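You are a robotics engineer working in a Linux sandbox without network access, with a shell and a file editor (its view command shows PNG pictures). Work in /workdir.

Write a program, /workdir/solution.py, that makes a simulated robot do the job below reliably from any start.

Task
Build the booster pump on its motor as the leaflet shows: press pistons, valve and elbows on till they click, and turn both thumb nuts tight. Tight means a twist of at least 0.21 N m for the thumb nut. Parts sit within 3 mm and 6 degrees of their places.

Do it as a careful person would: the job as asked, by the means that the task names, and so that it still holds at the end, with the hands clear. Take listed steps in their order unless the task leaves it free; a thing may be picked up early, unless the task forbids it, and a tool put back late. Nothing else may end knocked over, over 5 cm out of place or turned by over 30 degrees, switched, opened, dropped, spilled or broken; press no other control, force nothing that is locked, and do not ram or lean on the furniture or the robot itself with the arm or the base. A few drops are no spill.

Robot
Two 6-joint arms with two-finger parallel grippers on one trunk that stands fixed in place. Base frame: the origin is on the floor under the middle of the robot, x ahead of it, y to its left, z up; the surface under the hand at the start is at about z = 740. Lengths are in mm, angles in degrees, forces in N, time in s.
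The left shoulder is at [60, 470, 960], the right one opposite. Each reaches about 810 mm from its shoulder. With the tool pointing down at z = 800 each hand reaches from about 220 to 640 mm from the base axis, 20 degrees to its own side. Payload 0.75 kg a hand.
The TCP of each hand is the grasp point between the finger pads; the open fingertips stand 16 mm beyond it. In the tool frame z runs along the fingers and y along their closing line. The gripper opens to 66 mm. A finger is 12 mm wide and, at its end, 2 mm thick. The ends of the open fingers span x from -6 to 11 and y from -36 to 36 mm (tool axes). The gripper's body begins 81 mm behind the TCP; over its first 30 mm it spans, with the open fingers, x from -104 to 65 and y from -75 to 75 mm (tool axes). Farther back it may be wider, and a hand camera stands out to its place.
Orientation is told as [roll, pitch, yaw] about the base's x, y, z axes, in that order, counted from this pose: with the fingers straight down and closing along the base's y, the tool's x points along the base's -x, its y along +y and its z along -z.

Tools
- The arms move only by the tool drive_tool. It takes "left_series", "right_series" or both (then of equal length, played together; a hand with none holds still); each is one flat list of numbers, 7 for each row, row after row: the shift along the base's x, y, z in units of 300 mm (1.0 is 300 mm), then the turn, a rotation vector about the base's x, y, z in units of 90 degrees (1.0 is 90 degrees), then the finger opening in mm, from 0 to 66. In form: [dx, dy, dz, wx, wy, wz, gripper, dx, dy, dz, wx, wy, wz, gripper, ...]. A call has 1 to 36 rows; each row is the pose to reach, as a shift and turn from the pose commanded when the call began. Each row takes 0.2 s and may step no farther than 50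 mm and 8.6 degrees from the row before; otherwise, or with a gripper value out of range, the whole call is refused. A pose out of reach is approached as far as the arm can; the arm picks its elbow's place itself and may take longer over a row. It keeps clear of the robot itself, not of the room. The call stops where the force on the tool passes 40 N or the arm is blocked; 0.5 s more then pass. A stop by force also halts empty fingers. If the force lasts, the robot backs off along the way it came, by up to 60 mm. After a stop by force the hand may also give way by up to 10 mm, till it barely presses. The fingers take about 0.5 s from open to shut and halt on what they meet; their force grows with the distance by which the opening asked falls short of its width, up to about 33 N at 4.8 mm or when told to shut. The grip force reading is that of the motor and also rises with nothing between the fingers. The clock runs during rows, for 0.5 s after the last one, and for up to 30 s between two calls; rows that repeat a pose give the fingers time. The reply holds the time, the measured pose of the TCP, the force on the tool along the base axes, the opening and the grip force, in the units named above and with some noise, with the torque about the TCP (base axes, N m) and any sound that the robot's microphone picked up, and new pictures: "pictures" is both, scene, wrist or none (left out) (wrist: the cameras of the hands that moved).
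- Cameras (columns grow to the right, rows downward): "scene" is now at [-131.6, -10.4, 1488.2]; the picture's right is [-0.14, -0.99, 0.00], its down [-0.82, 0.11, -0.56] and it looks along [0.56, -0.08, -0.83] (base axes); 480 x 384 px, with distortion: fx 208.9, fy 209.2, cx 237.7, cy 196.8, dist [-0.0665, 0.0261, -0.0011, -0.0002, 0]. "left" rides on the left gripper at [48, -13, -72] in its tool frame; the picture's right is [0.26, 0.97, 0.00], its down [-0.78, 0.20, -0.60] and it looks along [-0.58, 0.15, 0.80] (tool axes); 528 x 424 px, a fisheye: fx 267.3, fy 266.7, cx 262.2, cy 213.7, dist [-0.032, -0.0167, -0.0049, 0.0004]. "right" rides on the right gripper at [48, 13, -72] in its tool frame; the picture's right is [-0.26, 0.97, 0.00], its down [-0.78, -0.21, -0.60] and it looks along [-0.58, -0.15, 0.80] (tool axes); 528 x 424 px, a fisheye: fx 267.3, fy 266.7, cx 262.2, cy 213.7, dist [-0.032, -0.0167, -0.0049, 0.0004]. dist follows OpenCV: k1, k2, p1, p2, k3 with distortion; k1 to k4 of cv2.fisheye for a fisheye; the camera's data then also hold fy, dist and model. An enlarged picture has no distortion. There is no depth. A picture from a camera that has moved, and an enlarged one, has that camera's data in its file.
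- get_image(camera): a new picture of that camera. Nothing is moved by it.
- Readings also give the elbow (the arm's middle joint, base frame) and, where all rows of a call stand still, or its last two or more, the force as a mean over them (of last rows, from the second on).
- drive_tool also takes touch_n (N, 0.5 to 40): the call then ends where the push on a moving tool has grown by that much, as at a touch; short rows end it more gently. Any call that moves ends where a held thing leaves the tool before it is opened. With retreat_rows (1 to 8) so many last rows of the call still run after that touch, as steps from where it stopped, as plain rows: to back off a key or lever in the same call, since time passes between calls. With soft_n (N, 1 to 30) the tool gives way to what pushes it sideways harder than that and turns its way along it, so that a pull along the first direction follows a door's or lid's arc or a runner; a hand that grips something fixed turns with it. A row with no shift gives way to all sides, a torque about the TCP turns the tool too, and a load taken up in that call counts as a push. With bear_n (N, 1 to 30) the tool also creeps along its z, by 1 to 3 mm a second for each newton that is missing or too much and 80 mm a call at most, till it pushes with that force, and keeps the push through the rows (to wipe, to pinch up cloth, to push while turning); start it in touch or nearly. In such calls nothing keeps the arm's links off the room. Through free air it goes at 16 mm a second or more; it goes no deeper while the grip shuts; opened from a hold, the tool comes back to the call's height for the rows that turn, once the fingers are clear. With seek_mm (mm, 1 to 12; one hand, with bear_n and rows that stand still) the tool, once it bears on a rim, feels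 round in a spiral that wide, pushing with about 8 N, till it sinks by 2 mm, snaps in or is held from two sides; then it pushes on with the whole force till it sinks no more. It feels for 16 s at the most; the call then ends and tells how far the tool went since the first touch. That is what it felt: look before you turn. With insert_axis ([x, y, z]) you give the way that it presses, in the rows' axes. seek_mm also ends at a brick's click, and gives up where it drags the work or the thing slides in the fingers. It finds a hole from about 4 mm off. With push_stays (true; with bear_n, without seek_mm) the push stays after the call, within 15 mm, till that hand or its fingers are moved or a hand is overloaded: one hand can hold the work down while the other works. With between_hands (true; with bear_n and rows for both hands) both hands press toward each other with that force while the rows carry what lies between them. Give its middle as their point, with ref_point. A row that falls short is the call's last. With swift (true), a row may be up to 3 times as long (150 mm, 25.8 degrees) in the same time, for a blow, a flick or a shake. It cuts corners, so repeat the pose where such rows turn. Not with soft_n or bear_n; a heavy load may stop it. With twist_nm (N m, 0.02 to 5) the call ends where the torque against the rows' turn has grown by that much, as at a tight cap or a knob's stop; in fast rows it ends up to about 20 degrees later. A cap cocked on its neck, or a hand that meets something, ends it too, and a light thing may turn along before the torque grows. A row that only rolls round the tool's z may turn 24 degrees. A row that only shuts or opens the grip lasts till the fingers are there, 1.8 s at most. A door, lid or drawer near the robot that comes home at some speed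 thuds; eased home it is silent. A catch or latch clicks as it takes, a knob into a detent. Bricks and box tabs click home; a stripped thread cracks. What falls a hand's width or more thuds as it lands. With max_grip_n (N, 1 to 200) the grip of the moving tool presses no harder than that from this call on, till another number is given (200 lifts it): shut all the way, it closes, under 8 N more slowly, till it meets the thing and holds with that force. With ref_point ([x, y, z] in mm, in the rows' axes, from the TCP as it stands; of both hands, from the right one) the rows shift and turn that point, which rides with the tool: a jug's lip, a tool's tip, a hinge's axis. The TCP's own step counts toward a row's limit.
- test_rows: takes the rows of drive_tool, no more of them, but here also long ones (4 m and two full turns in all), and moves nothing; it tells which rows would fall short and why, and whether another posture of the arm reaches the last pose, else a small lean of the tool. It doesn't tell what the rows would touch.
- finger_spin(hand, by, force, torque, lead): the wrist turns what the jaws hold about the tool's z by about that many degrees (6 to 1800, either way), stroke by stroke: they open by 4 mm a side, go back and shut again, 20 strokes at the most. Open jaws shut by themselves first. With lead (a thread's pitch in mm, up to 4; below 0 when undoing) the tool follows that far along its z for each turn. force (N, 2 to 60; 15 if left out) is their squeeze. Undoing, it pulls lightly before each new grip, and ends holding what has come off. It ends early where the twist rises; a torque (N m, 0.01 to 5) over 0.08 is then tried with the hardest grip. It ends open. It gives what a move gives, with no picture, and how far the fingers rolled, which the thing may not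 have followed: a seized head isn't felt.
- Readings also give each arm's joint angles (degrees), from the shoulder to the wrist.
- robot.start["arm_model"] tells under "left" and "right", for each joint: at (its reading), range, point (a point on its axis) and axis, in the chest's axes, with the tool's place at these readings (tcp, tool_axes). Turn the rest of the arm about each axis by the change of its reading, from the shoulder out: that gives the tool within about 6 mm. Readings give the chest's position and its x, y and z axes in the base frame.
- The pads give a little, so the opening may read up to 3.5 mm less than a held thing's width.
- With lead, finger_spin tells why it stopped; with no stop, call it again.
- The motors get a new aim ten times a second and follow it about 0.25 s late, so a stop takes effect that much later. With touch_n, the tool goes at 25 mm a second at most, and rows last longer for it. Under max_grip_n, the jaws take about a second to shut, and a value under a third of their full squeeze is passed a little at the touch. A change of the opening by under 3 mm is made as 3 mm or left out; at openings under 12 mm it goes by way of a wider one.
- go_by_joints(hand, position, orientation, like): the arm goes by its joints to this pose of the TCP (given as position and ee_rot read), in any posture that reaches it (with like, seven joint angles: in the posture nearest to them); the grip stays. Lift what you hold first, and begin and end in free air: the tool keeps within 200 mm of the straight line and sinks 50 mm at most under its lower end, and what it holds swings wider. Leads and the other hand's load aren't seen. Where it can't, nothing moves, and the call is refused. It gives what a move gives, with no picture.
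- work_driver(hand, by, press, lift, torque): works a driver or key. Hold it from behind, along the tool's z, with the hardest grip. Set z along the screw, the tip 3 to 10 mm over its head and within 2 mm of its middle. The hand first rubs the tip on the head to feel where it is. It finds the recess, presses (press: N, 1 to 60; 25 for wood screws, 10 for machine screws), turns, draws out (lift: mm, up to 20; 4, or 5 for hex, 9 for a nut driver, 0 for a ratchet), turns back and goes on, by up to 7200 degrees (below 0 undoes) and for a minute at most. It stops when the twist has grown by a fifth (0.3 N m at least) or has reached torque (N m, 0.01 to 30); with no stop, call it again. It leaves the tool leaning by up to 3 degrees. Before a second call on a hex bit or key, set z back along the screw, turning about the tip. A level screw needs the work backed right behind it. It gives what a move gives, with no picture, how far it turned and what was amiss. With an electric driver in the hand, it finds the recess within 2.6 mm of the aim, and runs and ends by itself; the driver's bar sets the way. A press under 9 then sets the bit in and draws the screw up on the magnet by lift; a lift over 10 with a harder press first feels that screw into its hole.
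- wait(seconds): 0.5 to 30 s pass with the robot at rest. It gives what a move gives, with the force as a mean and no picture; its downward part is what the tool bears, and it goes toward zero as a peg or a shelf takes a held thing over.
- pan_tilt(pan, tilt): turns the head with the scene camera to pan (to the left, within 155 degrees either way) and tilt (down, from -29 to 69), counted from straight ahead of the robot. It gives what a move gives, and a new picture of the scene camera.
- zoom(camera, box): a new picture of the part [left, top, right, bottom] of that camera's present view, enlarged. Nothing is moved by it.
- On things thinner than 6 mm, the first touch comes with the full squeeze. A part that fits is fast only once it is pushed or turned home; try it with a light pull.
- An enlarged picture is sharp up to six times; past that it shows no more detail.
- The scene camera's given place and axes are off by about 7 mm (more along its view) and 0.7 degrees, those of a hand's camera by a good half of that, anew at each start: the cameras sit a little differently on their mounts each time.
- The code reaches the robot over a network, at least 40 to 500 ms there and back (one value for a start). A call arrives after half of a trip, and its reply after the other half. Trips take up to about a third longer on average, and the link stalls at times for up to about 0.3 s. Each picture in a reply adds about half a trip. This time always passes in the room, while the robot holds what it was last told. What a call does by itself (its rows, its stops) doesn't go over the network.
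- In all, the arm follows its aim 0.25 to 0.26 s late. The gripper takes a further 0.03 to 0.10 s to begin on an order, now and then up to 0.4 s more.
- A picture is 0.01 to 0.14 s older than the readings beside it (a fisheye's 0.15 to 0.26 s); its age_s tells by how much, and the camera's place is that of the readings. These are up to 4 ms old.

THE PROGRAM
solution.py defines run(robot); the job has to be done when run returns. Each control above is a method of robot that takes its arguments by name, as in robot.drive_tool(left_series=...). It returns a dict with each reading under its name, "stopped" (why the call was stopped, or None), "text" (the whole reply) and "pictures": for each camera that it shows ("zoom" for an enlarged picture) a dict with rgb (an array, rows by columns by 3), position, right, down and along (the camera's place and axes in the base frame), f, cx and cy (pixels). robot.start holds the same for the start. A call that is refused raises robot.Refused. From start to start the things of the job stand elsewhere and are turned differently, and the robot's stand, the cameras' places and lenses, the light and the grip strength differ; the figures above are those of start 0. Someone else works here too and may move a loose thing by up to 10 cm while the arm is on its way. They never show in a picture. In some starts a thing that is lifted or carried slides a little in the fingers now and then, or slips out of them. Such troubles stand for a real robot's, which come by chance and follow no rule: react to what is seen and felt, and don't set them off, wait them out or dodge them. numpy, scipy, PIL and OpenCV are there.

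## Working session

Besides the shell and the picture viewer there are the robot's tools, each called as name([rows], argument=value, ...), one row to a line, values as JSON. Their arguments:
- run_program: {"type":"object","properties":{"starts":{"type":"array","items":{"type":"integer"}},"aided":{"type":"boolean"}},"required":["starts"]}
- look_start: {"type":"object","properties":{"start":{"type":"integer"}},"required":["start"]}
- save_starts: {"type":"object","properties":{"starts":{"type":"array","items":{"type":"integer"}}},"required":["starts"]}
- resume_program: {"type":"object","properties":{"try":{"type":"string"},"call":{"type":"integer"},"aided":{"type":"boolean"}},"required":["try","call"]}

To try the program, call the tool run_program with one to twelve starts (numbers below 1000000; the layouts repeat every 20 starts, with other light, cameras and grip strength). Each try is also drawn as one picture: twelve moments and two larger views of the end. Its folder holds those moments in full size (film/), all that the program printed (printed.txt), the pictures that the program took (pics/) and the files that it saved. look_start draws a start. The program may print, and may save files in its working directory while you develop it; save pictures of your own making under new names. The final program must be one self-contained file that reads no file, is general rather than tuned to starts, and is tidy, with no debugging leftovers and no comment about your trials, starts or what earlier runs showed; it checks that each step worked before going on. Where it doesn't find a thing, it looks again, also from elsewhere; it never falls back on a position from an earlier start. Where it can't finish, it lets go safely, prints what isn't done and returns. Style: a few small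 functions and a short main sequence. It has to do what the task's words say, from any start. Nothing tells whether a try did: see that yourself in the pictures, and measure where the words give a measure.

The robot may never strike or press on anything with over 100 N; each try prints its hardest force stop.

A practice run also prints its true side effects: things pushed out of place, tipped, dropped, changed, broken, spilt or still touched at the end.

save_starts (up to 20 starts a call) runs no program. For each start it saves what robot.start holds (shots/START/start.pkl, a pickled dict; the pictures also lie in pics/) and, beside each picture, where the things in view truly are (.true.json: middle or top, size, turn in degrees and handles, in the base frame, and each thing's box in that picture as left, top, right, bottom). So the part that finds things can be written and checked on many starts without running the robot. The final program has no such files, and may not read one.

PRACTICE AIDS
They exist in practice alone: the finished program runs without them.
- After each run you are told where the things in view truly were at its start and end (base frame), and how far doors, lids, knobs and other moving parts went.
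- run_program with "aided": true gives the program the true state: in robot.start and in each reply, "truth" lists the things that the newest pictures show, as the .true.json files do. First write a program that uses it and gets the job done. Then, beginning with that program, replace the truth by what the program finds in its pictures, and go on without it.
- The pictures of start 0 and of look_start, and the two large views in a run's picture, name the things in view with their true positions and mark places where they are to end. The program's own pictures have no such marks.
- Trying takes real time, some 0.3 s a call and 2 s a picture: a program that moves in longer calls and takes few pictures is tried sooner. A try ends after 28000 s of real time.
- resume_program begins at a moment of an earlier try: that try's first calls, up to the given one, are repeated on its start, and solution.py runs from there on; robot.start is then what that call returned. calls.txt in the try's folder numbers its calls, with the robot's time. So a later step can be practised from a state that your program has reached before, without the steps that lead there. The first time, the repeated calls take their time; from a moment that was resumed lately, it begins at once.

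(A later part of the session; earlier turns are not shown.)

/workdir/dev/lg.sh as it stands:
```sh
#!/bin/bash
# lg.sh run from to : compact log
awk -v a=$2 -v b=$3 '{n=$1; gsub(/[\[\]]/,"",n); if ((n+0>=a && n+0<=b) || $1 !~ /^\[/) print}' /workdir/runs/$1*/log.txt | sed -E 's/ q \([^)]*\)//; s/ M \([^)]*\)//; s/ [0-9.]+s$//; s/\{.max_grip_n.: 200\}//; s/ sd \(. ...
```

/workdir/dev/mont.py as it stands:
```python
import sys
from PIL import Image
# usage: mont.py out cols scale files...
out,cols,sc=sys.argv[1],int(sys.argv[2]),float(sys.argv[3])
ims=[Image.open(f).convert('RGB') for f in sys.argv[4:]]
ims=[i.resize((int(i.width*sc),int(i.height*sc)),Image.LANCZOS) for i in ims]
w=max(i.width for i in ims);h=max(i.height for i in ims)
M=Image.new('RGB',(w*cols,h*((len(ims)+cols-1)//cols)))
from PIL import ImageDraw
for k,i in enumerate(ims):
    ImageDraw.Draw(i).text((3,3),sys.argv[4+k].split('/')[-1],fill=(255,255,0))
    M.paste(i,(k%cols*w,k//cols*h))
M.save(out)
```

```bash
cd /workdir; dev/lg.sh 039_start52 195 259 135 | grep -v "motor "; ls runs/039_start52/fit_02[1-5]*
```

```text
[195] R t337 Fingers to (380.0 -470.0 990.0) err (3.0 0.4 13.8) rot (0.6 -1.5 0.3) F (3.7 0.2 0.2) M -0.01 g 66.0 
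[195] -- pick
[196] L t341 Fingers to (437.4 233.2 802.0) err (0.7 -0.8 4.4) rot (-0.0 -1.5 -0.1) F (0.0 -1.1 1.3) M 0.01 g 64.3 
[197] L t342 Fingers to (437.4 233.2 801.9) err (-1.9 2.3 -2.5) rot (0.4 0.7 -0.0) F (-2.9 2.6 -0.5) M -0.01 g 64.3 
[198]   fit p198 left  diaphragm     ok  sh 0.74 me 0.73 n 291 d (0.5 -0.9 0.8 0.0 -0.0 0.1)
[199] L t344 Fingers to (437.9 232.5 772.4) err (1.6 -1.3 2.7) rot (-0.4 -0.4 0.1) F (0.5 -0.2 0.6) M -0.01 g 64.3 
[200]   fit p200 left  diaphragm     ok  sh 0.70 me 0.70 n 290 d (0.0 0.2 0.1 0.0 0.0 0.0)
[200]   fit p200 left  Fingers       ok  sh 0.95 me 0.95 n 170 d (0.0 0.0 -0.1 0.0 0.0 0.0)
[201] L t346 Fingers to (437.9 232.6 766.5) err (-0.7 -0.3 1.0) rot (-0.2 0.0 0.1) F (-0.2 0.1 1.5) M -0.04 g 64.3 
[202] L t347 Fingers to (437.9 232.6 749.0) err (0.1 0.4 -0.1) rot (0.0 0.1 0.1) F (0.8 -0.3 2.2) M 0.0 g 64.3 
[203] L t349 tips (438.2 233.3 748.6) F (-1.8 0.5 5.8) M 0.03 g 54.5 
[204] L t350 diaphragm to (438.3 232.6 797.0) err (-2.7 2.1 -9.0) rot (0.9 1.1 -0.2) F (0.7 0.5 -3.7) M 0.03 g 54.5 
[204] -- put_down
[205]   fit p205 left  diaphragm     ok  sh 0.73 me 0.73 n 277 d (0.2 0.6 0.1 0.6 -0.7 -0.1)
[206] L t352 diaphragm to (435.7 234.8 802.0) err (0.2 0.5 0.0) rot (0.1 -0.0 -0.0) F (-0.3 -0.4 -2.0) M 0.03 g 54.5 
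[207] L t358 diaphragm to (402.2 76.3 858.7) err (-0.4 -1.9 4.5) rot (0.4 1.3 0.5) F (-1.7 1.4 -0.1) M 0.04 g 54.5 
[208] L t360 diaphragm to (402.2 76.3 770.0) err (0.4 0.1 4.1) rot (-0.5 -0.4 -0.6) F (0.1 -0.4 1.2) M 0.09 g 54.5 
[209] L t362 diaphragm to (402.2 76.3 758.0) err (-1.4 1.1 2.2) rot (-0.4 -0.1 -0.4) F (1.5 -0.4 1.2) M -0.01 g 54.5 
[209] -- slide
[210] L t363 diaphragm to (402.2 76.3 751.8) err (-1.0 0.5 -2.2) rot (0.1 0.4 -0.0) F (-2.8 2.7 1.0) M 0.01 g 54.5 
[211] L t364 diaphragm to (402.2 76.3 748.8) err (-0.9 0.7 -1.1) rot (0.1 0.4 -0.0) F (-2.1 3.0 0.9) M -0.02 g 54.5 
[212] L t365 diaphragm to (402.2 76.3 745.8) err (-1.3 1.1 -1.8) rot (0.3 0.5 -0.0) F (-3.8 3.8 1.9) M -0.01 g 54.5 
[213] L t366 tips (401.8 76.8 740.0) F (-1.5 2.0 -0.1) M 0.06 g 54.5 
[213] -- let_go
[214] L t367 tips (400.3 77.6 740.4) F (-3.4 4.5 2.3) M 0.0 g 64.3 
[215] L t369 Fingers to (400.3 77.6 770.4) err (-1.3 2.4 -11.8) rot (1.1 0.7 0.1) F (0.3 -1.3 -2.9) M -0.01 g 64.6 
[215] plan right diaphragm 4.8 lean 20 heading 180
[216] L t371 Fingers to (399.0 80.0 851.4) err (0.8 -0.9 -1.5) rot (0.1 -0.0 0.4) F (0.2 -0.3 -1.9) M 0.02 g 64.6 
[218] L t378 Fingers to (380.0 470.0 990.0) err (-0.2 0.8 8.4) rot (-0.2 -3.1 -0.1) F (3.0 0.2 0.5) M -0.01 g 64.6 
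[218] -- pick
[220] R t386 Fingers to (402.1 77.5 857.2) err (-5.0 -1.4 -10.5) rot (-0.5 0.5 -0.2) F (-3.1 -5.6 0.5) M -0.02 g 66.0 
[221] R t388 Fingers to (402.1 77.5 795.9) err (-1.7 1.1 3.2) rot (0.4 -0.1 0.1) F (-2.2 -2.4 0.4) M -0.01 g 66.0 
[222]   fit p222 right diaphragm     ok  sh 0.79 me 0.78 n 293 d (-2.4 -0.2 -0.4 0.1 -0.0 0.6)
[223] R t390 Fingers to (400.1 77.3 766.0) err (1.1 0.5 0.8) rot (0.0 -0.0 0.2) F (0.0 0.4 1.8) M -0.01 g 66.0 
[224]   fit p224 right diaphragm     ok  sh 0.77 me 0.76 n 292 d (0.2 0.1 0.4 0.1 0.1 -0.0)
[224]   fit p224 right Fingers       ok  sh 0.96 me 0.96 n 166 d (-0.0 -0.1 0.0 0.0 -0.0 0.0)
[225] R t392 Fingers to (400.2 77.3 760.1) err (0.0 -0.8 -1.1) rot (-0.2 0.1 0.3) F (-1.3 -2.0 1.1) M 0.0 g 66.0 
[226] R t393 Fingers to (400.2 77.3 746.6) err (-0.8 -3.3 -2.9) rot (-0.8 0.5 -0.2) F (-1.7 -4.0 1.3) M 0.05 g 66.0 
[227] R t394 Fingers to (400.2 77.3 744.6) err (0.4 0.1 -0.1) rot (0.1 0.2 -0.3) F (-2.2 -2.6 1.3) M 0.02 g 66.0 
[227] -- slide
[228] R t395 Fingers to (400.2 77.3 741.5) err (1.6 1.4 3.3) rot (0.5 -0.2 0.1) F (-0.6 0.5 1.0) M -0.01 g 66.0 
[229] R t396 Fingers to (400.2 77.3 738.5) err (2.0 1.5 3.6) rot (0.5 -0.5 -0.1) F (-3.3 -5.6 3.3) M 0.01 g 66.0 
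[230] R t397 Fingers to (400.2 77.3 735.5) err (2.8 2.8 6.7) rot (0.9 -0.7 -0.1) F (-0.7 -0.7 2.6) M -0.02 g 66.0 
[231] R t398 Fingers to (400.2 77.3 732.5) err (3.0 3.1 9.7) rot (0.9 -0.8 0.3) F (0.4 -0.2 9.2) M 0.22 g 66.0 
[232] R t399 tips (403.1 80.6 742.3) F (-4.4 -7.4 3.1) M 0.07 g 66.0 
[233] R t402 tips (403.0 81.9 742.4) F (-1.7 -4.4 3.9) M -0.01 g 27.4 
[234] R t402 tips (403.6 82.4 742.6) F (0.6 1.8 1.9) M 0.02 g 27.6 
[235] R t404 diaphragm to (399.7 76.4 784.9) err (-1.7 -3.0 -12.7) rot (-0.7 0.4 0.1) F (0.5 -0.3 -2.1) M 0.02 g 27.6 
[235] -- bring_over
[236] R t407 diaphragm to (397.9 73.4 857.8) err (0.9 0.4 0.9) rot (0.1 -0.1 -0.1) F (-0.3 0.6 -2.7) M -0.01 g 27.4 
[237] R t410 diaphragm to (522.5 -73.9 950.6) err (0.9 2.8 6.6) rot (0.1 -1.0 -0.5) F (5.3 5.5 0.5) M 0.03 g 27.4 
[238] L t415 Fingers to (390.2 54.3 1021.8) err (-1.9 0.9 -7.1) rot (0.8 0.4 -0.6) F (-2.5 3.0 -0.6) M 0.0 g 64.6 
[240] R t417 diaphragm to (522.5 -74.0 950.6) err (0.5 -0.8 -0.7) rot (0.2 0.3 0.1) F (3.6 3.5 1.8) M -0.02 g 27.4 
[240] -- line_up
[241] R t418 diaphragm to (522.5 -74.0 939.6) err (0.6 -0.6 1.4) rot (-0.0 -0.2 -0.3) F (3.0 3.2 -1.1) M 0.01 g 27.4 
[241] -- measure
[244] R t421 diaphragm to (522.5 -73.9 931.6) err (0.3 -0.1 1.6) rot (-0.0 -0.2 -0.1) F (5.5 4.8 0.8) M -0.01 g 27.4 
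[244] -- measure
[246] -- enter
[247] R t423 diaphragm to (522.4 -74.0 928.5) err (-0.4 0.2 2.8) rot (0.0 -0.1 0.0) F (-0.3 0.6 1.2) M 0.0 g 27.4 
[248] R t424 diaphragm to (522.4 -74.0 927.1) err (-0.4 0.4 2.4) rot (0.1 -0.1 0.1) F (3.0 1.5 1.2) M -0.01 g 27.4 
[249] R t425 diaphragm to (522.4 -74.0 926.6) err (-1.4 -0.2 1.5) rot (-0.2 0.2 0.1) F (-2.0 -0.6 -0.2) M -0.01 g 27.4 
[250] R t426 diaphragm to (522.4 -74.0 926.6) err (1.4 -0.1 -0.2) rot (-0.2 -0.3 0.2) F (1.3 0.4 0.8) M -0.02 g 27.4 
[251] R t427 diaphragm to (522.4 -74.0 926.1) err (-0.9 -2.1 -1.2) rot (-0.5 0.4 -0.1) F (-3.6 -4.0 -1.4) M -0.01 g 27.4 
[252] R t428 diaphragm to (522.4 -74.0 924.7) err (0.1 1.0 0.4) rot (0.2 0.2 -0.0) F (-1.0 -1.4 0.0) M 0.0 g 27.4 
[253] R t429 diaphragm to (522.4 -74.0 924.8) err (1.1 0.1 -0.2) rot (-0.1 -0.0 0.0) F (-2.0 -1.3 0.2) M 0.02 g 27.4 
[254] R t430 diaphragm to (522.4 -74.0 922.1) err (0.2 -0.4 2.2) rot (-0.1 0.3 -0.0) F (-2.1 -2.8 1.8) M -0.01 g 27.4 
[255] R t431 diaphragm to (522.4 -74.0 921.8) err (0.1 -0.3 2.4) rot (-0.0 0.4 -0.0) F (-2.7 -2.3 2.8) M -0.03 g 27.4 
[256] R t432 diaphragm to (522.4 -74.0 921.7) err (0.4 0.1 2.5) rot (0.1 0.3 -0.1) F (-2.3 -1.2 5.9) M 0.03 g 27.4 
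[257] R t433 diaphragm to (522.4 -74.0 923.6) err (0.6 0.4 0.6) rot (0.1 0.2 -0.1) F (1.7 0.7 11.9) M 0.0 g 27.4 
[258] R t434 diaphragm to (522.4 -74.0 927.8) err (-1.2 -1.3 -3.5) rot (-0.3 0.7 -0.2) F (-1.7 -1.0 -0.9) M 0.0 g 27.4 
[259] R t436 diaphragm to (522.4 -74.0 921.8) err (0.7 0.4 2.2) rot (0.3 0.1 -0.0) F (-2.1 -2.2 9.6) M 0.0 g 27.4 
[259] GUIDED False diaphragm (-0.9 -0.1 -0.6 -0.3 0.0 -0.0)
runs/039_start52/fit_0222.jpg
runs/039_start52/fit_0224.jpg
runs/039_start52/fit_0239.jpg
runs/039_start52/fit_0242.jpg
runs/039_start52/fit_0243.jpg
runs/039_start52/fit_0245.jpg
runs/039_start52/fit_0246.jpg
```

```bash
cd /workdir; python3 dev/mont.py /tmp/m.jpg 2 1.0 runs/039_start52/fit_0224.jpg runs/039_start52/fit_0242.jpg runs/039_start52/fit_0245.jpg runs/039_start52/fit_0246.jpg; ls runs/039_start52/pics | wc -l
```

```text
298
```

View /tmp/m.jpg

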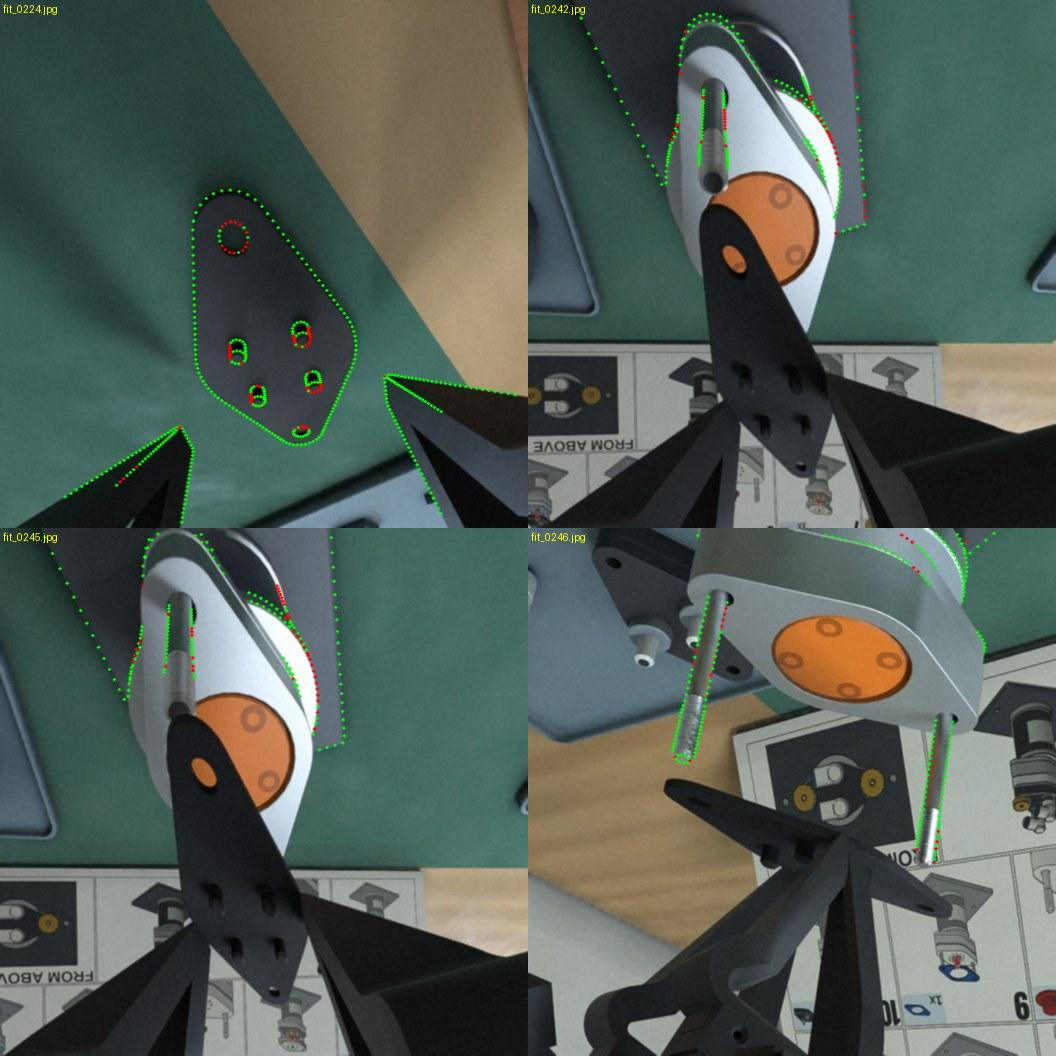

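```bash
cd /workdir; for r in runs/03[679]_*; do echo "== $r"; grep -E "plan .* diaphragm|diaphragm to .* g " $r/log.txt | awk '/plan/{print; n=0; next} n<1{print; n++}' | sed -E 's/err.* g /g /' | cut -c1-110; done; grep -l gasket runs/028*/log.txt
```

```text
== runs/036_start0
[138] plan left diaphragm 4.4 lean 10 heading 0
[147] L t275 n5 diaphragm to (314.8 235.2 796.6) g 54.3 q (47 14 126 -11 33 59) 
== runs/036_start12
== runs/036_start5
[151] plan left diaphragm 9.8 lean 40 heading -159
[161] L t233 n5 diaphragm to (436.8 240.1 796.6) g 54.4 q (21 51 68 25 92 -153) 
== runs/036_start8
[148] plan left diaphragm 7.7 lean 30 heading 166
[159] L t250 n5 diaphragm to (312.2 161.5 796.6) g 53.0 q (44 41 84 12 84 -158) 
== runs/037_start20
[150] plan left diaphragm 4.5 lean 10 heading -0
[159] L t261 n5 diaphragm to (314.6 236.3 796.5) g 54.5 q (47 14 126 -11 34 58) 
== runs/037_start26
[174] plan left diaphragm 8.2 lean 40 heading -173
[185] L t294 n5 diaphragm to (483.8 231.4 797.0) g 54.0 q (43 30 110 -69 32 112) 
== runs/037_start29
[151] plan left diaphragm 10.9 lean 40 heading -159
[161] L t221 n5 diaphragm to (323.7 212.2 796.9) g 54.2 q (28 35 101 29 74 -146) 
== runs/037_start32
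[197] plan None diaphragm inf 
[197] plan left diaphragm 1.0 lean 10 heading -7
[197] plan right diaphragm 5.1 lean 20 heading 7
[197] plan left diaphragm 0.4 lean 0 heading 0
[197] plan right diaphragm 6.6 lean 35 heading 21
[197] plan left diaphragm 1.1 lean 10 heading -7
[197] plan right diaphragm 4.8 lean 20 heading 7
[197] plan left diaphragm 3.1 lean 20 heading -21
[197] plan right diaphragm 7.0 lean 35 heading 0
[197] plan left diaphragm 0.7 lean 0 heading 0
[197] plan right diaphragm 4.8 lean 20 heading 7
[197] plan left diaphragm 2.1 lean 20 heading 14
[197] plan right diaphragm 7.8 lean 30 heading -21
[197] plan left diaphragm 0.5 lean 5 heading 0
[197] plan right diaphragm 5.3 lean 20 heading 7
[197] plan left diaphragm 0.7 lean 5 heading -7
[197] plan right diaphragm 9.3 lean 25 heading -21
[197] plan left diaphragm 0.7 lean 10 heading 0
[197] plan right diaphragm 6.9 lean 25 heading -14
[197] plan left diaphragm 0.9 lean 15 heading -7
[197] plan None diaphragm inf 
[197] plan left diaphragm 1.0 lean 5 heading 14
[197] plan right diaphragm 8.6 lean 40 heading -159
[197] plan left diaphragm 0.3 lean 0 heading 0
[197] plan None diaphragm inf 
[208] L t307 n5 diaphragm to (439.0 233.2 796.8) g 54.5 q (30 32 95 2 57 32) 
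[225] plan right diaphragm 4.9 lean 20 heading -173
[249] plan right diaphragm 4.8 lean 20 heading -173
[270] plan right diaphragm 4.7 lean 20 heading -173
[288] plan right diaphragm 5.0 lean 25 heading 7
== runs/039_start21
[154] plan left diaphragm 6.3 lean 10 heading 173
[164] L t259 n5 diaphragm to (321.4 229.1 796.8) g 54.2 q (46 15 125 -10 31 36) 
== runs/039_start35
[205] plan None diaphragm inf 
[205] plan left diaphragm 0.9 lean 10 heading 173
[205] plan right diaphragm 7.4 lean 40 heading 14
[205] plan left diaphragm 1.1 lean 10 heading 166
[205] plan None diaphragm inf 
[205] plan left diaphragm 1.7 lean 15 heading 166
[205] plan right diaphragm 5.7 lean 30 heading 0
[205] plan left diaphragm 1.8 lean 20 heading 173
[205] plan None diaphragm inf 
[205] plan left diaphragm 1.2 lean 10 heading 180
[205] plan right diaphragm 5.4 lean 30 heading 0
[205] plan left diaphragm 3.4 lean 25 heading -159
[205] plan None diaphragm inf 
[205] plan left diaphragm 0.5 lean 0 heading 180
[205] plan right diaphragm 7.4 lean 35 heading -14
[205] plan left diaphragm 20.2 lean 45 heading -159
[205] plan left diaphragm 0.9 lean 15 heading 180
[205] plan None diaphragm inf 
[205] plan left diaphragm 4.3 lean 35 heading -166
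[205] plan right diaphragm 7.7 lean 30 heading -173
[205] plan left diaphragm 1.0 lean 5 heading -166
[205] plan None diaphragm inf 
[205] plan None diaphragm inf 
[215] L t352 n5 diaphragm to (481.2 190.1 796.7) g 54.5 q (37 37 87 -10 50 34) 
[231] plan right diaphragm 7.5 lean 35 heading -14
[247] R t408 n5 diaphragm to (437.8 56.4 785.6) g 26.4 q (50 53 64 29 34 -45) 
[427] plan right diaphragm 5.5 lean 30 heading -0
[444] R t638 n5 diaphragm to (453.5 60.2 785.7) g 26.4 q (52 56 55 9 40 -13) 
[596] plan right diaphragm 5.6 lean 30 heading -0
[612] R t834 n5 diaphragm to (459.2 59.2 785.5) g 26.8 q (50 59 50 17 45 -31) 
== runs/039_start46
[151] plan left diaphragm 8.1 lean 40 heading 7
[161] L t234 n5 diaphragm to (483.6 232.3 797.2) g 54.0 q (42 30 110 -70 32 113) 
== runs/039_start52
[193] plan None diaphragm inf 
[193] plan left diaphragm 0.7 lean 5 heading -7
[193] plan right diaphragm 4.9 lean 20 heading 0
[193] plan left diaphragm 1.2 lean 15 heading -7
[193] plan right diaphragm 6.3 lean 35 heading 7
[193] plan left diaphragm 1.2 lean 10 heading -14
[193] plan right diaphragm 4.7 lean 20 heading 0
[193] plan left diaphragm 3.6 lean 20 heading -21
[193] plan right diaphragm 7.0 lean 25 heading 0
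[193] plan left diaphragm 0.7 lean 0 heading 0
[193] plan right diaphragm 4.6 lean 20 heading 0
[193] plan left diaphragm 0.5 lean 0 heading 0
[193] plan right diaphragm 4.5 lean 20 heading 0
[193] plan left diaphragm 0.4 lean 0 heading 0
[193] plan right diaphragm 4.8 lean 20 heading 0
[193] plan left diaphragm 0.5 lean 0 heading -7
[193] plan right diaphragm 5.4 lean 25 heading 0
[193] plan left diaphragm 0.7 lean 5 heading -7
[193] plan right diaphragm 5.5 lean 25 heading 0
[193] plan left diaphragm 0.3 lean 0 heading 0
[193] plan right diaphragm 8.0 lean 30 heading -21
[193] plan left diaphragm 0.8 lean 10 heading -7
[193] plan right diaphragm 7.0 lean 30 heading -159
[193] plan left diaphragm 0.7 lean 10 heading 0
[193] plan None diaphragm inf 
[204] L t350 n5 diaphragm to (438.3 232.6 797.0) g 54.5 q (31 33 95 1 58 32) 
[215] plan right diaphragm 4.8 lean 20 heading 180
[235] R t404 n5 diaphragm to (399.7 76.4 784.9) g 27.6 q (58 58 49 2 51 -3) 
[383] plan right diaphragm 4.6 lean 20 heading 180
[402] R t602 n5 diaphragm to (406.8 79.2 785.1) g 25.2 q (60 61 43 -5 53 16) 
runs/028_start0/log.txt
```

```bash
cd /workdir; cat src/h_plan.py
```

```text
# ---------------------------------------------------------------- planning

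LEANS = np.arange(0, 47, 5.)
HANDOVER_COST = 6
DECK_EDGE = np.linspace((197, -600, 820), (197, 600, 820), 150)


def joints_at(arm, T):
    return arm.linkage.inverse(T @ inv(TIP)) - arm.joints.offsets


def strain(arm, T):
    """How awkward a pose of the fingertips is for fine work; infinite where the arm is all but stretched."""
    joints = joints_at(arm, T)
    _, _, elbow, roll, bend, spin = joints
    if not within_limits(joints) or elbow < 33:
        return np.inf
    return (roll / 70) ** 2 + (spin / 130) ** 2 + (max(52 - elbow, 0) / 10) ** 2 + (max(30 - bend, 0) / 10) ** 2


def floor(rig, place):
    """The least height at which to travel over a place."""
    tops = [part.T[2, 3] + part.kind.height for part in rig.parts if isinstance(part.parent, Part)]
    return np.interp(norm(place[:2] - rig.motor.T[:2, 3]), (135, 230), (max([FLANGE_Z + STUD_TIP, *tops]) + 20, TABLE_Z + 62))


def clearance(T, opening, points):
    """How near the gripper comes to some points or its body to the table, with its fingertips at T."""
    solids, near = gripper(opening), moved(inv(T), points)
    body = min(moved(T, solid.skin)[:, 2].min() for solid in PALM) - TABLE_Z - TRAY_DEPTH - 8
    near = near[norm(near - [0, 0, -70], axis=1) < 165]
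    return min([body] + [solid.distance(near).min() for solid in solids if len(near)])


def obstacles(rig, part):
    return np.vstack([DECK_EDGE] + [moved(other.T, other.kind.skin) for other in rig.parts if other is not part])


def cost(arm, T, rise, opening, points):
    """How badly the fingertips come down to T, with care over the last rise mm."""
    poses = T, at(z=rise) @ T
    total = max(strain(arm, each) for each in poses)
    if total == np.inf or joints_at(arm, at(z=max(floor(arm.rig, T[:3, 3]) - T[2, 3], rise) + 10) @ T)[2] < 22:
        return np.inf
    room = min(clearance(each, opening, points) for each in poses)
    return np.inf if room < .3 else total + 6 / room


def grip_pose(heading, lean, depth, wall=0):
    """The fingertips' pose in a part's frame, with their lowest corner at depth and their pads across its axis."""
    rim = np.vstack([np.linspace(FINGER[i], FINGER[j], 100) for i, j in ((4, 0), (0, 1), (1, 5))])
    rim = moved(leaning(0, lean), rim)
    ahead = rim[rim[:, 2] <= rim[:, 2].min() + 3.5, 0]
    return at(yaw=heading) @ at(-(ahead.min() + ahead.max()) / 2, wall, depth - rim[:, 2].min()) @ leaning(0, lean)


def best_turn(arm, kind, T, grip, rise, opening, points):
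    """The cost and the pose of the easiest of a part's like poses."""
    return least((cost(arm, T @ at(yaw=yaw) @ grip, rise, opening, points), T @ at(yaw=yaw))
                 for yaw in np.arange(0, 359, kind.period or 15))


def lies_flat(kind, T):
    """Whether a part is too thin to be held unless the fingertips touch what it lies on."""
    return kind.grip_z < 0 and T[2, 3] < TABLE_Z + STAND_HEIGHT - 3.5


def plan_leg(rig, part, start, goal, entry):
    """The cost, the arm and the fingertips' pose in the part's frame of the best way from start to goal."""
    kind, points, best = part.kind, obstacles(rig, part), (np.inf, None, None)
    for lean, heading, wall in itertools.product(LEANS, kind.headings, kind.walls):
        grip = grip_pose(heading, lean, 0 if lies_flat(kind, start) else kind.grip_z, wall)
        for arm in rig.arms:
            total = (lean / 30) ** 2 + (wrap(heading, 90) / 25) ** 2 * (kind.period > 90)
            for T, rise, opening in ((goal, entry + 10, kind.ajar), (start, 40, kind.ajar + 5)):
                more, turned = best_turn(arm, kind, T, grip, rise, opening, points) if total < best[0] else (np.inf, T)
                total += more
            best = least([best, (total, arm, inv(start) @ turned @ grip)])
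    return best


def free_places(rig, part):
    """Some poses on the bare mat in which a part has room, well within reach of both arms."""
    taken = KDTree(np.vstack([rig.clutter, obstacles(rig, part)[:, :2]]))
    spots, places = grid(rig.motor.T[:2, 3], 225, 15), []
    far = np.max([norm(spots - arm.linkage.shoulder[:2], axis=1) for arm in rig.arms], 0)
    for yaw in np.arange(0, part.kind.period or 1, 30):
        outline = moved(at(yaw=yaw), part.kind.skin[::1 + len(part.kind.skin) // 60])[:, :2]
        room = taken.query(spots[:, None] + outline)[0].min(1)
        merit = np.where((room > 9) & (spots[:, 0] > DECK_EDGE[0, 0] + 120), 4 * np.minimum(room, 25) - far, -np.inf)
        for _ in range(2):
            if merit.max() > -np.inf:
                places.append(at(*spots[merit.argmax()], TABLE_Z, yaw))
                merit[norm(spots - places[-1][:2, 3], axis=1) < 50] = -np.inf
    return places


def plan_route(rig, part, goal, entry):
    """The arm and the grip to pick a part with and, where one grip will not do, a place to put it down on the way."""
    best = (*plan_leg(rig, part, part.T, goal, entry), None)
    for place in free_places(rig, part) if best[0] > HANDOVER_COST + 8 else ():
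        total, arm, grip = plan_leg(rig, part, part.T, place, 20)
        if total + HANDOVER_COST < best[0]:
            best = least([best, (total + HANDOVER_COST + plan_leg(rig, part, place, goal, entry)[0], arm, grip, place)])
    if best[0] == np.inf:
        raise Trouble(f"there is no way to grip the {part.kind.name}")
    return best[1:]


def travel(rig, arm, frame, T, opening=66):
    """Brings a frame that rides on the hand to T, over the parts and round or over the motor; opening is for an empty hand."""
    for _ in range(2):
        short = floor(rig, frame.T[:3, 3]) - frame.T[2, 3]
        if short > 7:
            arm.go(frame, at(z=short) @ frame.T)
    if not arm.held:
        arm.opening = opening
    over = at(z=max(floor(rig, T[:3, 3]) - T[2, 3], 0)) @ T
    arm.move(arm.swing_to(frame, over, functools.partial(floor, rig)))
    if over[2, 3] > T[2, 3]:
        arm.go(frame, T)


def viewpoint(arm, target, turn, leans, distances):
    """A pose of the fingertips from which the hand's camera looks past them at a point."""
    mount = arm.camera.seen_from(arm.fingers)[0]
    poses = [at(*target) @ leaning(arm.linkage.heading(target) + turn, lean) @ at(*-moved(mount, [0, -.28 * far, .96 * far]))
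             for far, lean in itertools.product(distances, leans)]
    return least((max(strain(arm, T), 5), T) for T in poses)[1]


def stand_at(rig, arm, T):
    if norm((T - arm.fingers.T)[:3, 3]) > 35:
        travel(rig, arm, arm.fingers, T)


def park(rig, arm):
    stand_at(rig, arm, at(380, arm.linkage.shoulder[1], 990) @ leaning(0, 10))


def watch(rig, arm):
    """Puts a hand where its camera sees the top of the pump from the side."""
    stand_at(rig, arm, viewpoint(arm, moved(rig.motor.T, [0, 0, 45]), 0, (38, 45, 52), (320, 360, 400, 450)))
```

```bash
cd /workdir; cat src/g_rig.py src/z_main.py
```

```text
# ---------------------------------------------------------------- seeing

KIT = [MOTOR, BEARING, WOBBLE, HOUSING, DIAPHRAGM, *[PISTON] * 4, VALVE_PLATE, VALVE, GASKET, HEAD, *[NUT, ELBOW] * 2]
BENCH = (470, -50), (250, 510)


class Rig:
    """The robot, with all that it believes of itself and the parts."""

    def __init__(self, robot):
        self.robot, self.belief = robot, Belief()
        self.left, self.right = self.arms = Arm(self, "left"), Arm(self, "right")
        self.neck = Frame(self.belief, None, camera_pose(robot.start["pictures"]["scene"]), spread(0, 0))
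        self.scene = Camera(self, "scene", self.neck, np.eye(4), spread((6, 6, 9), .6))
        self.parts, self.lost = [], [Part(self.belief, kind) for kind in KIT]
        self.motor = self.lost[0]
        self.clutter, self.doubted, self.label, self.clicked = None, [], 0, False

    def call(self, tool, **arguments):
        try:
            reply = getattr(self.robot, tool)(**arguments)
        except self.robot.Refused as refusal:
            raise Trouble(f"{tool} was refused: {refusal}")
        if "left_position" in reply:
            for arm in self.arms:
                arm.take(reply)
        self.clicked |= any(sound in str(reply.get("heard")) for sound in ("snap", "click"))
        return reply

    def other(self, arm):
        return self.left if arm is self.right else self.right

    def lose(self, part, how):
        """Gives up what is known of a part's place, and ends the attempt."""
        if part in self.parts:
            part.ride_on(None)
            self.parts.remove(part)
            self.lost.append(part)
            self.doubted.append(part.T[:3, 3])
        raise Trouble(f"the {part.kind.name} {how}")

    def hiders(self, camera, thing):
        """What may stand between a camera and a thing."""
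        view, place = inv(camera.T), thing.T[:3, 3]
        return [(view @ other.T, other.solids, .8 if isinstance(other, Fingers) else -.25)
                for other in self.parts + [arm.fingers for arm in self.arms]
                if other is not thing and norm(other.T[:3, 3] - place) < (400 if isinstance(other, Fingers) else 130)]

    def locate(self, picture, camera, thing):
        """Fits a thing to a picture and takes that in, if it fits."""
        T, H = thing.seen_from(camera)
        fit = picture.fit(thing.solids, T, H @ self.belief.cov @ H.T + np.diag(spread(.1, .05) ** 2), self.hiders(camera, thing))
        fits = fit.merit >= (.4 if isinstance(thing, Fingers) else .5)
        if fits:
            self.belief.learn(H, fit.information, fit.pull)
        return fits

    def around(self, camera, part):
        """Points round where a camera expects a part, the wider the more that is in doubt."""
        H = part.seen_from(camera)[1][:3]
        half = part.kind.radius + 2 + 2 * np.sqrt(np.trace(H @ self.belief.cov @ H.T))
        return moved(part.T, np.vstack([np.c_[compass(45) * half, np.full(8, z)] for z in (part.kind.bottom, part.kind.height)]))

    def look(self, camera, part, *doubts):
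        """Looks at a part, allowing for one more doubt each time, till it fits."""
        for doubt in doubts:
            part.loosen(doubt)
            if self.locate(camera.picture(self.around(camera, part)), camera, part):
                return True
        return False


def spot_parts(rig, picture, camera, kinds, place, extent):
    """Searches a picture for parts of some kinds; yields each new one's kind and its pose in the camera's frame."""
    found = [(score * .8 ** sum(norm(moved(camera.T, fit.T[:3, 3]) - spot) < 15 for spot in rig.doubted), kind, fit.T)
             for kind in kinds for score, fit in search(picture, camera.T, kind, place, extent)]
    for score, kind, T in sorted(found, key=lambda each: -each[0]):
        behind = moved(camera.T, 1.2 * moved(T, [[0, 0, kind.height / 2]]))
        hidden = (solid.hides(moved(inv(part.T), behind), (inv(part.T) @ camera.T)[:3, 3], 2)[0]
                  for part in rig.parts for solid in part.solids)
        if score > .35 and (kind is MOTOR or not any(hidden)):
            yield kind, T


def adopt(rig, picture, camera, part, T):
    """Takes in that a lost part stands upright where a picture shows it."""
    seen_before, kind = part.T[2, 3] > 0, part.kind
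    if kind is MOTOR and abs(wrap(yaw_of(camera.T @ T) - yaw_of(part.T))) > 90:
        T = T @ at(yaw=180)
    rig.lost.remove(part)
    rig.parts.append(part)
    part.put(camera, T, spread(1.5, 2))
    part.loosen(spread(0, 0), .02 * (part.T - camera.T)[:3, 3])
    rig.locate(picture, camera, part)
    part.ride_on(None)
    level, doubt = (TRAY_DEPTH, 4) if seen_before and kind is not MOTOR else (kind.rests, .5)
    part.expect(None, at(*part.T[:2, 3], TABLE_Z + level, yaw_of(part.T)), spread((999, 999, doubt), (.15, .15, 999)))


def views(rig):
    """Pictures of the bench from one place after another, each with its camera and the area to search."""
    for arm in rig.arms:
        park(rig, arm)
    for turned in (False, True):
        if turned:
            rig.neck.local = camera_pose(rig.call("pan_tilt", pan=-4, tilt=50)["pictures"]["scene"])
        yield rig.scene.panorama(corners_of((*BENCH[0], TABLE_Z + 25), (*BENCH[1], 25))), rig.scene, *BENCH
    for arm, side in ((rig.right, -1), (rig.left, 1)):
        for y in (290, 50):
            place = np.add(rig.motor.T[:2, 3] if rig.motor in rig.parts else BENCH[0], (-20, side * y))
            travel(rig, arm, arm.fingers, viewpoint(arm, (*place, TABLE_Z), 0, (5, 15, 25, 35), (380, 450, 520)))
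            yield arm.camera.panorama(corners_of((*place, TABLE_Z), (150, 150, 0))), arm.camera, place, (150, 150)
        park(rig, arm)


def find(rig):
    """Searches for the lost parts, the motor first, till all are found or no view is left."""
    for picture, camera, place, extent in views(rig):
        for kinds in ({MOTOR}, set(KIT) - {MOTOR}):
            for kind, T in spot_parts(rig, picture, camera, kinds & {part.kind for part in rig.lost}, place, extent):
                part = next((part for part in rig.lost if part.kind is kind), None)
                if part:
                    adopt(rig, picture, camera, part, T)
        if camera is rig.scene and rig.motor in rig.parts:
            rig.label += label_side(picture, camera, rig.motor)
            rig.clutter = clutter(picture, camera, rig.motor)
        if not rig.lost:
            return
    if rig.motor in rig.lost:
        raise Trouble("the motor is not to be seen")


def clutter(picture, camera, motor):
    """The points of the table that do not look like the mat on which the motor stands."""
    view, points = inv(camera.T), grid(motor.T[:2, 3], 280, 5)
    around_base = moved(motor.T, np.c_[compass(10) * (105, 85), np.full(36, MOTOR.bottom)])
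    mat = np.median(picture.colours(around_base, view), 0)
    return points[likeness(picture.colours(np.c_[points, np.full(len(points), TABLE_Z)], view), mat) < .35]


def label_side(picture, camera, motor):
    """Evidence that the label is on the motor's -y side (above 0) or opposite (below 0)."""
    T, votes = motor.seen_from(camera)[0], 0
    eye = inv(T)[:2, 3]
    for side, angle in itertools.product((-1, 1), np.radians(np.arange(-36, 37, 6))):
        outward = side * np.array([np.sin(angle), -np.cos(angle)])
        points = np.array([[*outward * 33.8, z] for z in (-38, -44, -60, -66, -78, -84)])
        if outward @ eye > .5 * norm(eye) and picture.in_view(points, T, motor.solids, ()).all():
            light = picture.colours(points, T).mean(1) + 10
            votes += side * np.clip(np.log(np.median(light[:4]) / light[4:].mean()) - .45, -.45, .45)
    return votes


def calibrate(rig, arm):
    """Learns the errors of an arm and its camera from the motor and the hand's own fingers."""
    camera, motor, seen = arm.camera, rig.motor, 0
    rig.locate(camera.picture(moved(arm.fingers.T, corners_of((0, 0, -14), (12, 42, 18)))), camera, arm.fingers)
    for turn, leans in ((0, (20, 30, 40, 50)), (-35, (5, 15, 25, 40, 55)), (35, (25, 35, 45, 55)), (0, (45, 55)),
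                        (20, (10, 25, 40, 55))):
        travel(rig, arm, arm.fingers, viewpoint(arm, motor.T[:3, 3], turn, leans, (270, 320, 380, 450)))
        picture = camera.picture(rig.around(camera, motor), 0)
        if rig.locate(picture, camera, motor):
            seen += 1
            rig.label += label_side(picture, camera, motor)
        if seen == 4:
            break
    if seen < 3:
        rig.lose(motor, f"is not where the {arm.side} hand's camera expects it")
# ---------------------------------------------------------------- the job

def leaflet(facing):
    """The steps: a part's kind, what it goes on, its seat there, and how far above that it is first guided."""
    return [(BEARING, MOTOR, at(), 10.7), (WOBBLE, MOTOR, at(z=4), 8), (HOUSING, MOTOR, at(), STUD_TIP),
            (DIAPHRAGM, MOTOR, at(z=20), STUD_TIP - 20), *((PISTON, DIAPHRAGM, at(x, y, 3), 6) for x, y in PEGS),
            (VALVE_PLATE, MOTOR, at(z=23), STUD_TIP - 23), (VALVE, VALVE_PLATE, at(z=15), 6),
            (GASKET, MOTOR, at(z=38), STUD_TIP - 38), (HEAD, MOTOR, at(z=40), STUD_TIP - 40),
            *((NUT, MOTOR, at(x, 0, NUT_SEAT + THREAD), STUD_TIP - NUT_SEAT - THREAD) for x in STUDS),
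            *((ELBOW, HEAD, at(0, y, 24, facing), 13.3) for y in SPIGOTS)]


def get_ready(rig):
    find(rig)
    for arm in rig.arms:
        calibrate(rig, arm)
        watch(rig, arm)


def stand_back(rig):
    """Puts down what a hand still holds, and gets both hands clear."""
    for arm in rig.arms:
        if arm.held:
            arm.go(arm.held, at(z=30) @ arm.held.T)
        elif arm.fingers.T[2, 3] < floor(rig, arm.fingers.T[:3, 3]):
            let_go(arm, min(arm.fingers.opening + 10, 66))
    for arm in rig.arms:
        if arm.held:
            park(rig, rig.other(arm))
            if rig.motor in rig.lost:
                find(rig)
            put_down(rig, arm, arm.held, free_places(rig, arm.held))
    for arm in rig.arms:
        park(rig, arm)


def persist(rig, action, *arguments):
    """Does something; after trouble it stands back and tries again. Tells whether it worked."""
    for _ in range(4):
        try:
            action(rig, *arguments)
            return True
        except Trouble as trouble:
            print(f"Trouble: {trouble}.")
            if action is not stand_back:
                persist(rig, stand_back)
    return False


def do_step(rig, kind, on, seat, entry):
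    part = next(part for part in rig.parts + rig.lost if part.kind is kind and part.parent is None)
    support = next(part for part in rig.parts + rig.lost if part.kind is on)
    return persist(rig, mount, part, support, seat, entry) and (kind is not NUT or persist(rig, tighten, part))


def run(robot):
    rig = Rig(robot)
    ready = persist(rig, get_ready)
    steps = leaflet(facing=180 * (rig.label < 0))
    while ready and steps and do_step(rig, *steps[0]):
        steps.pop(0)
    persist(rig, stand_back)
    print("Not done: " + ", ".join(kind.name for kind, *_ in steps) + "." if steps else "The pump is built.")
```

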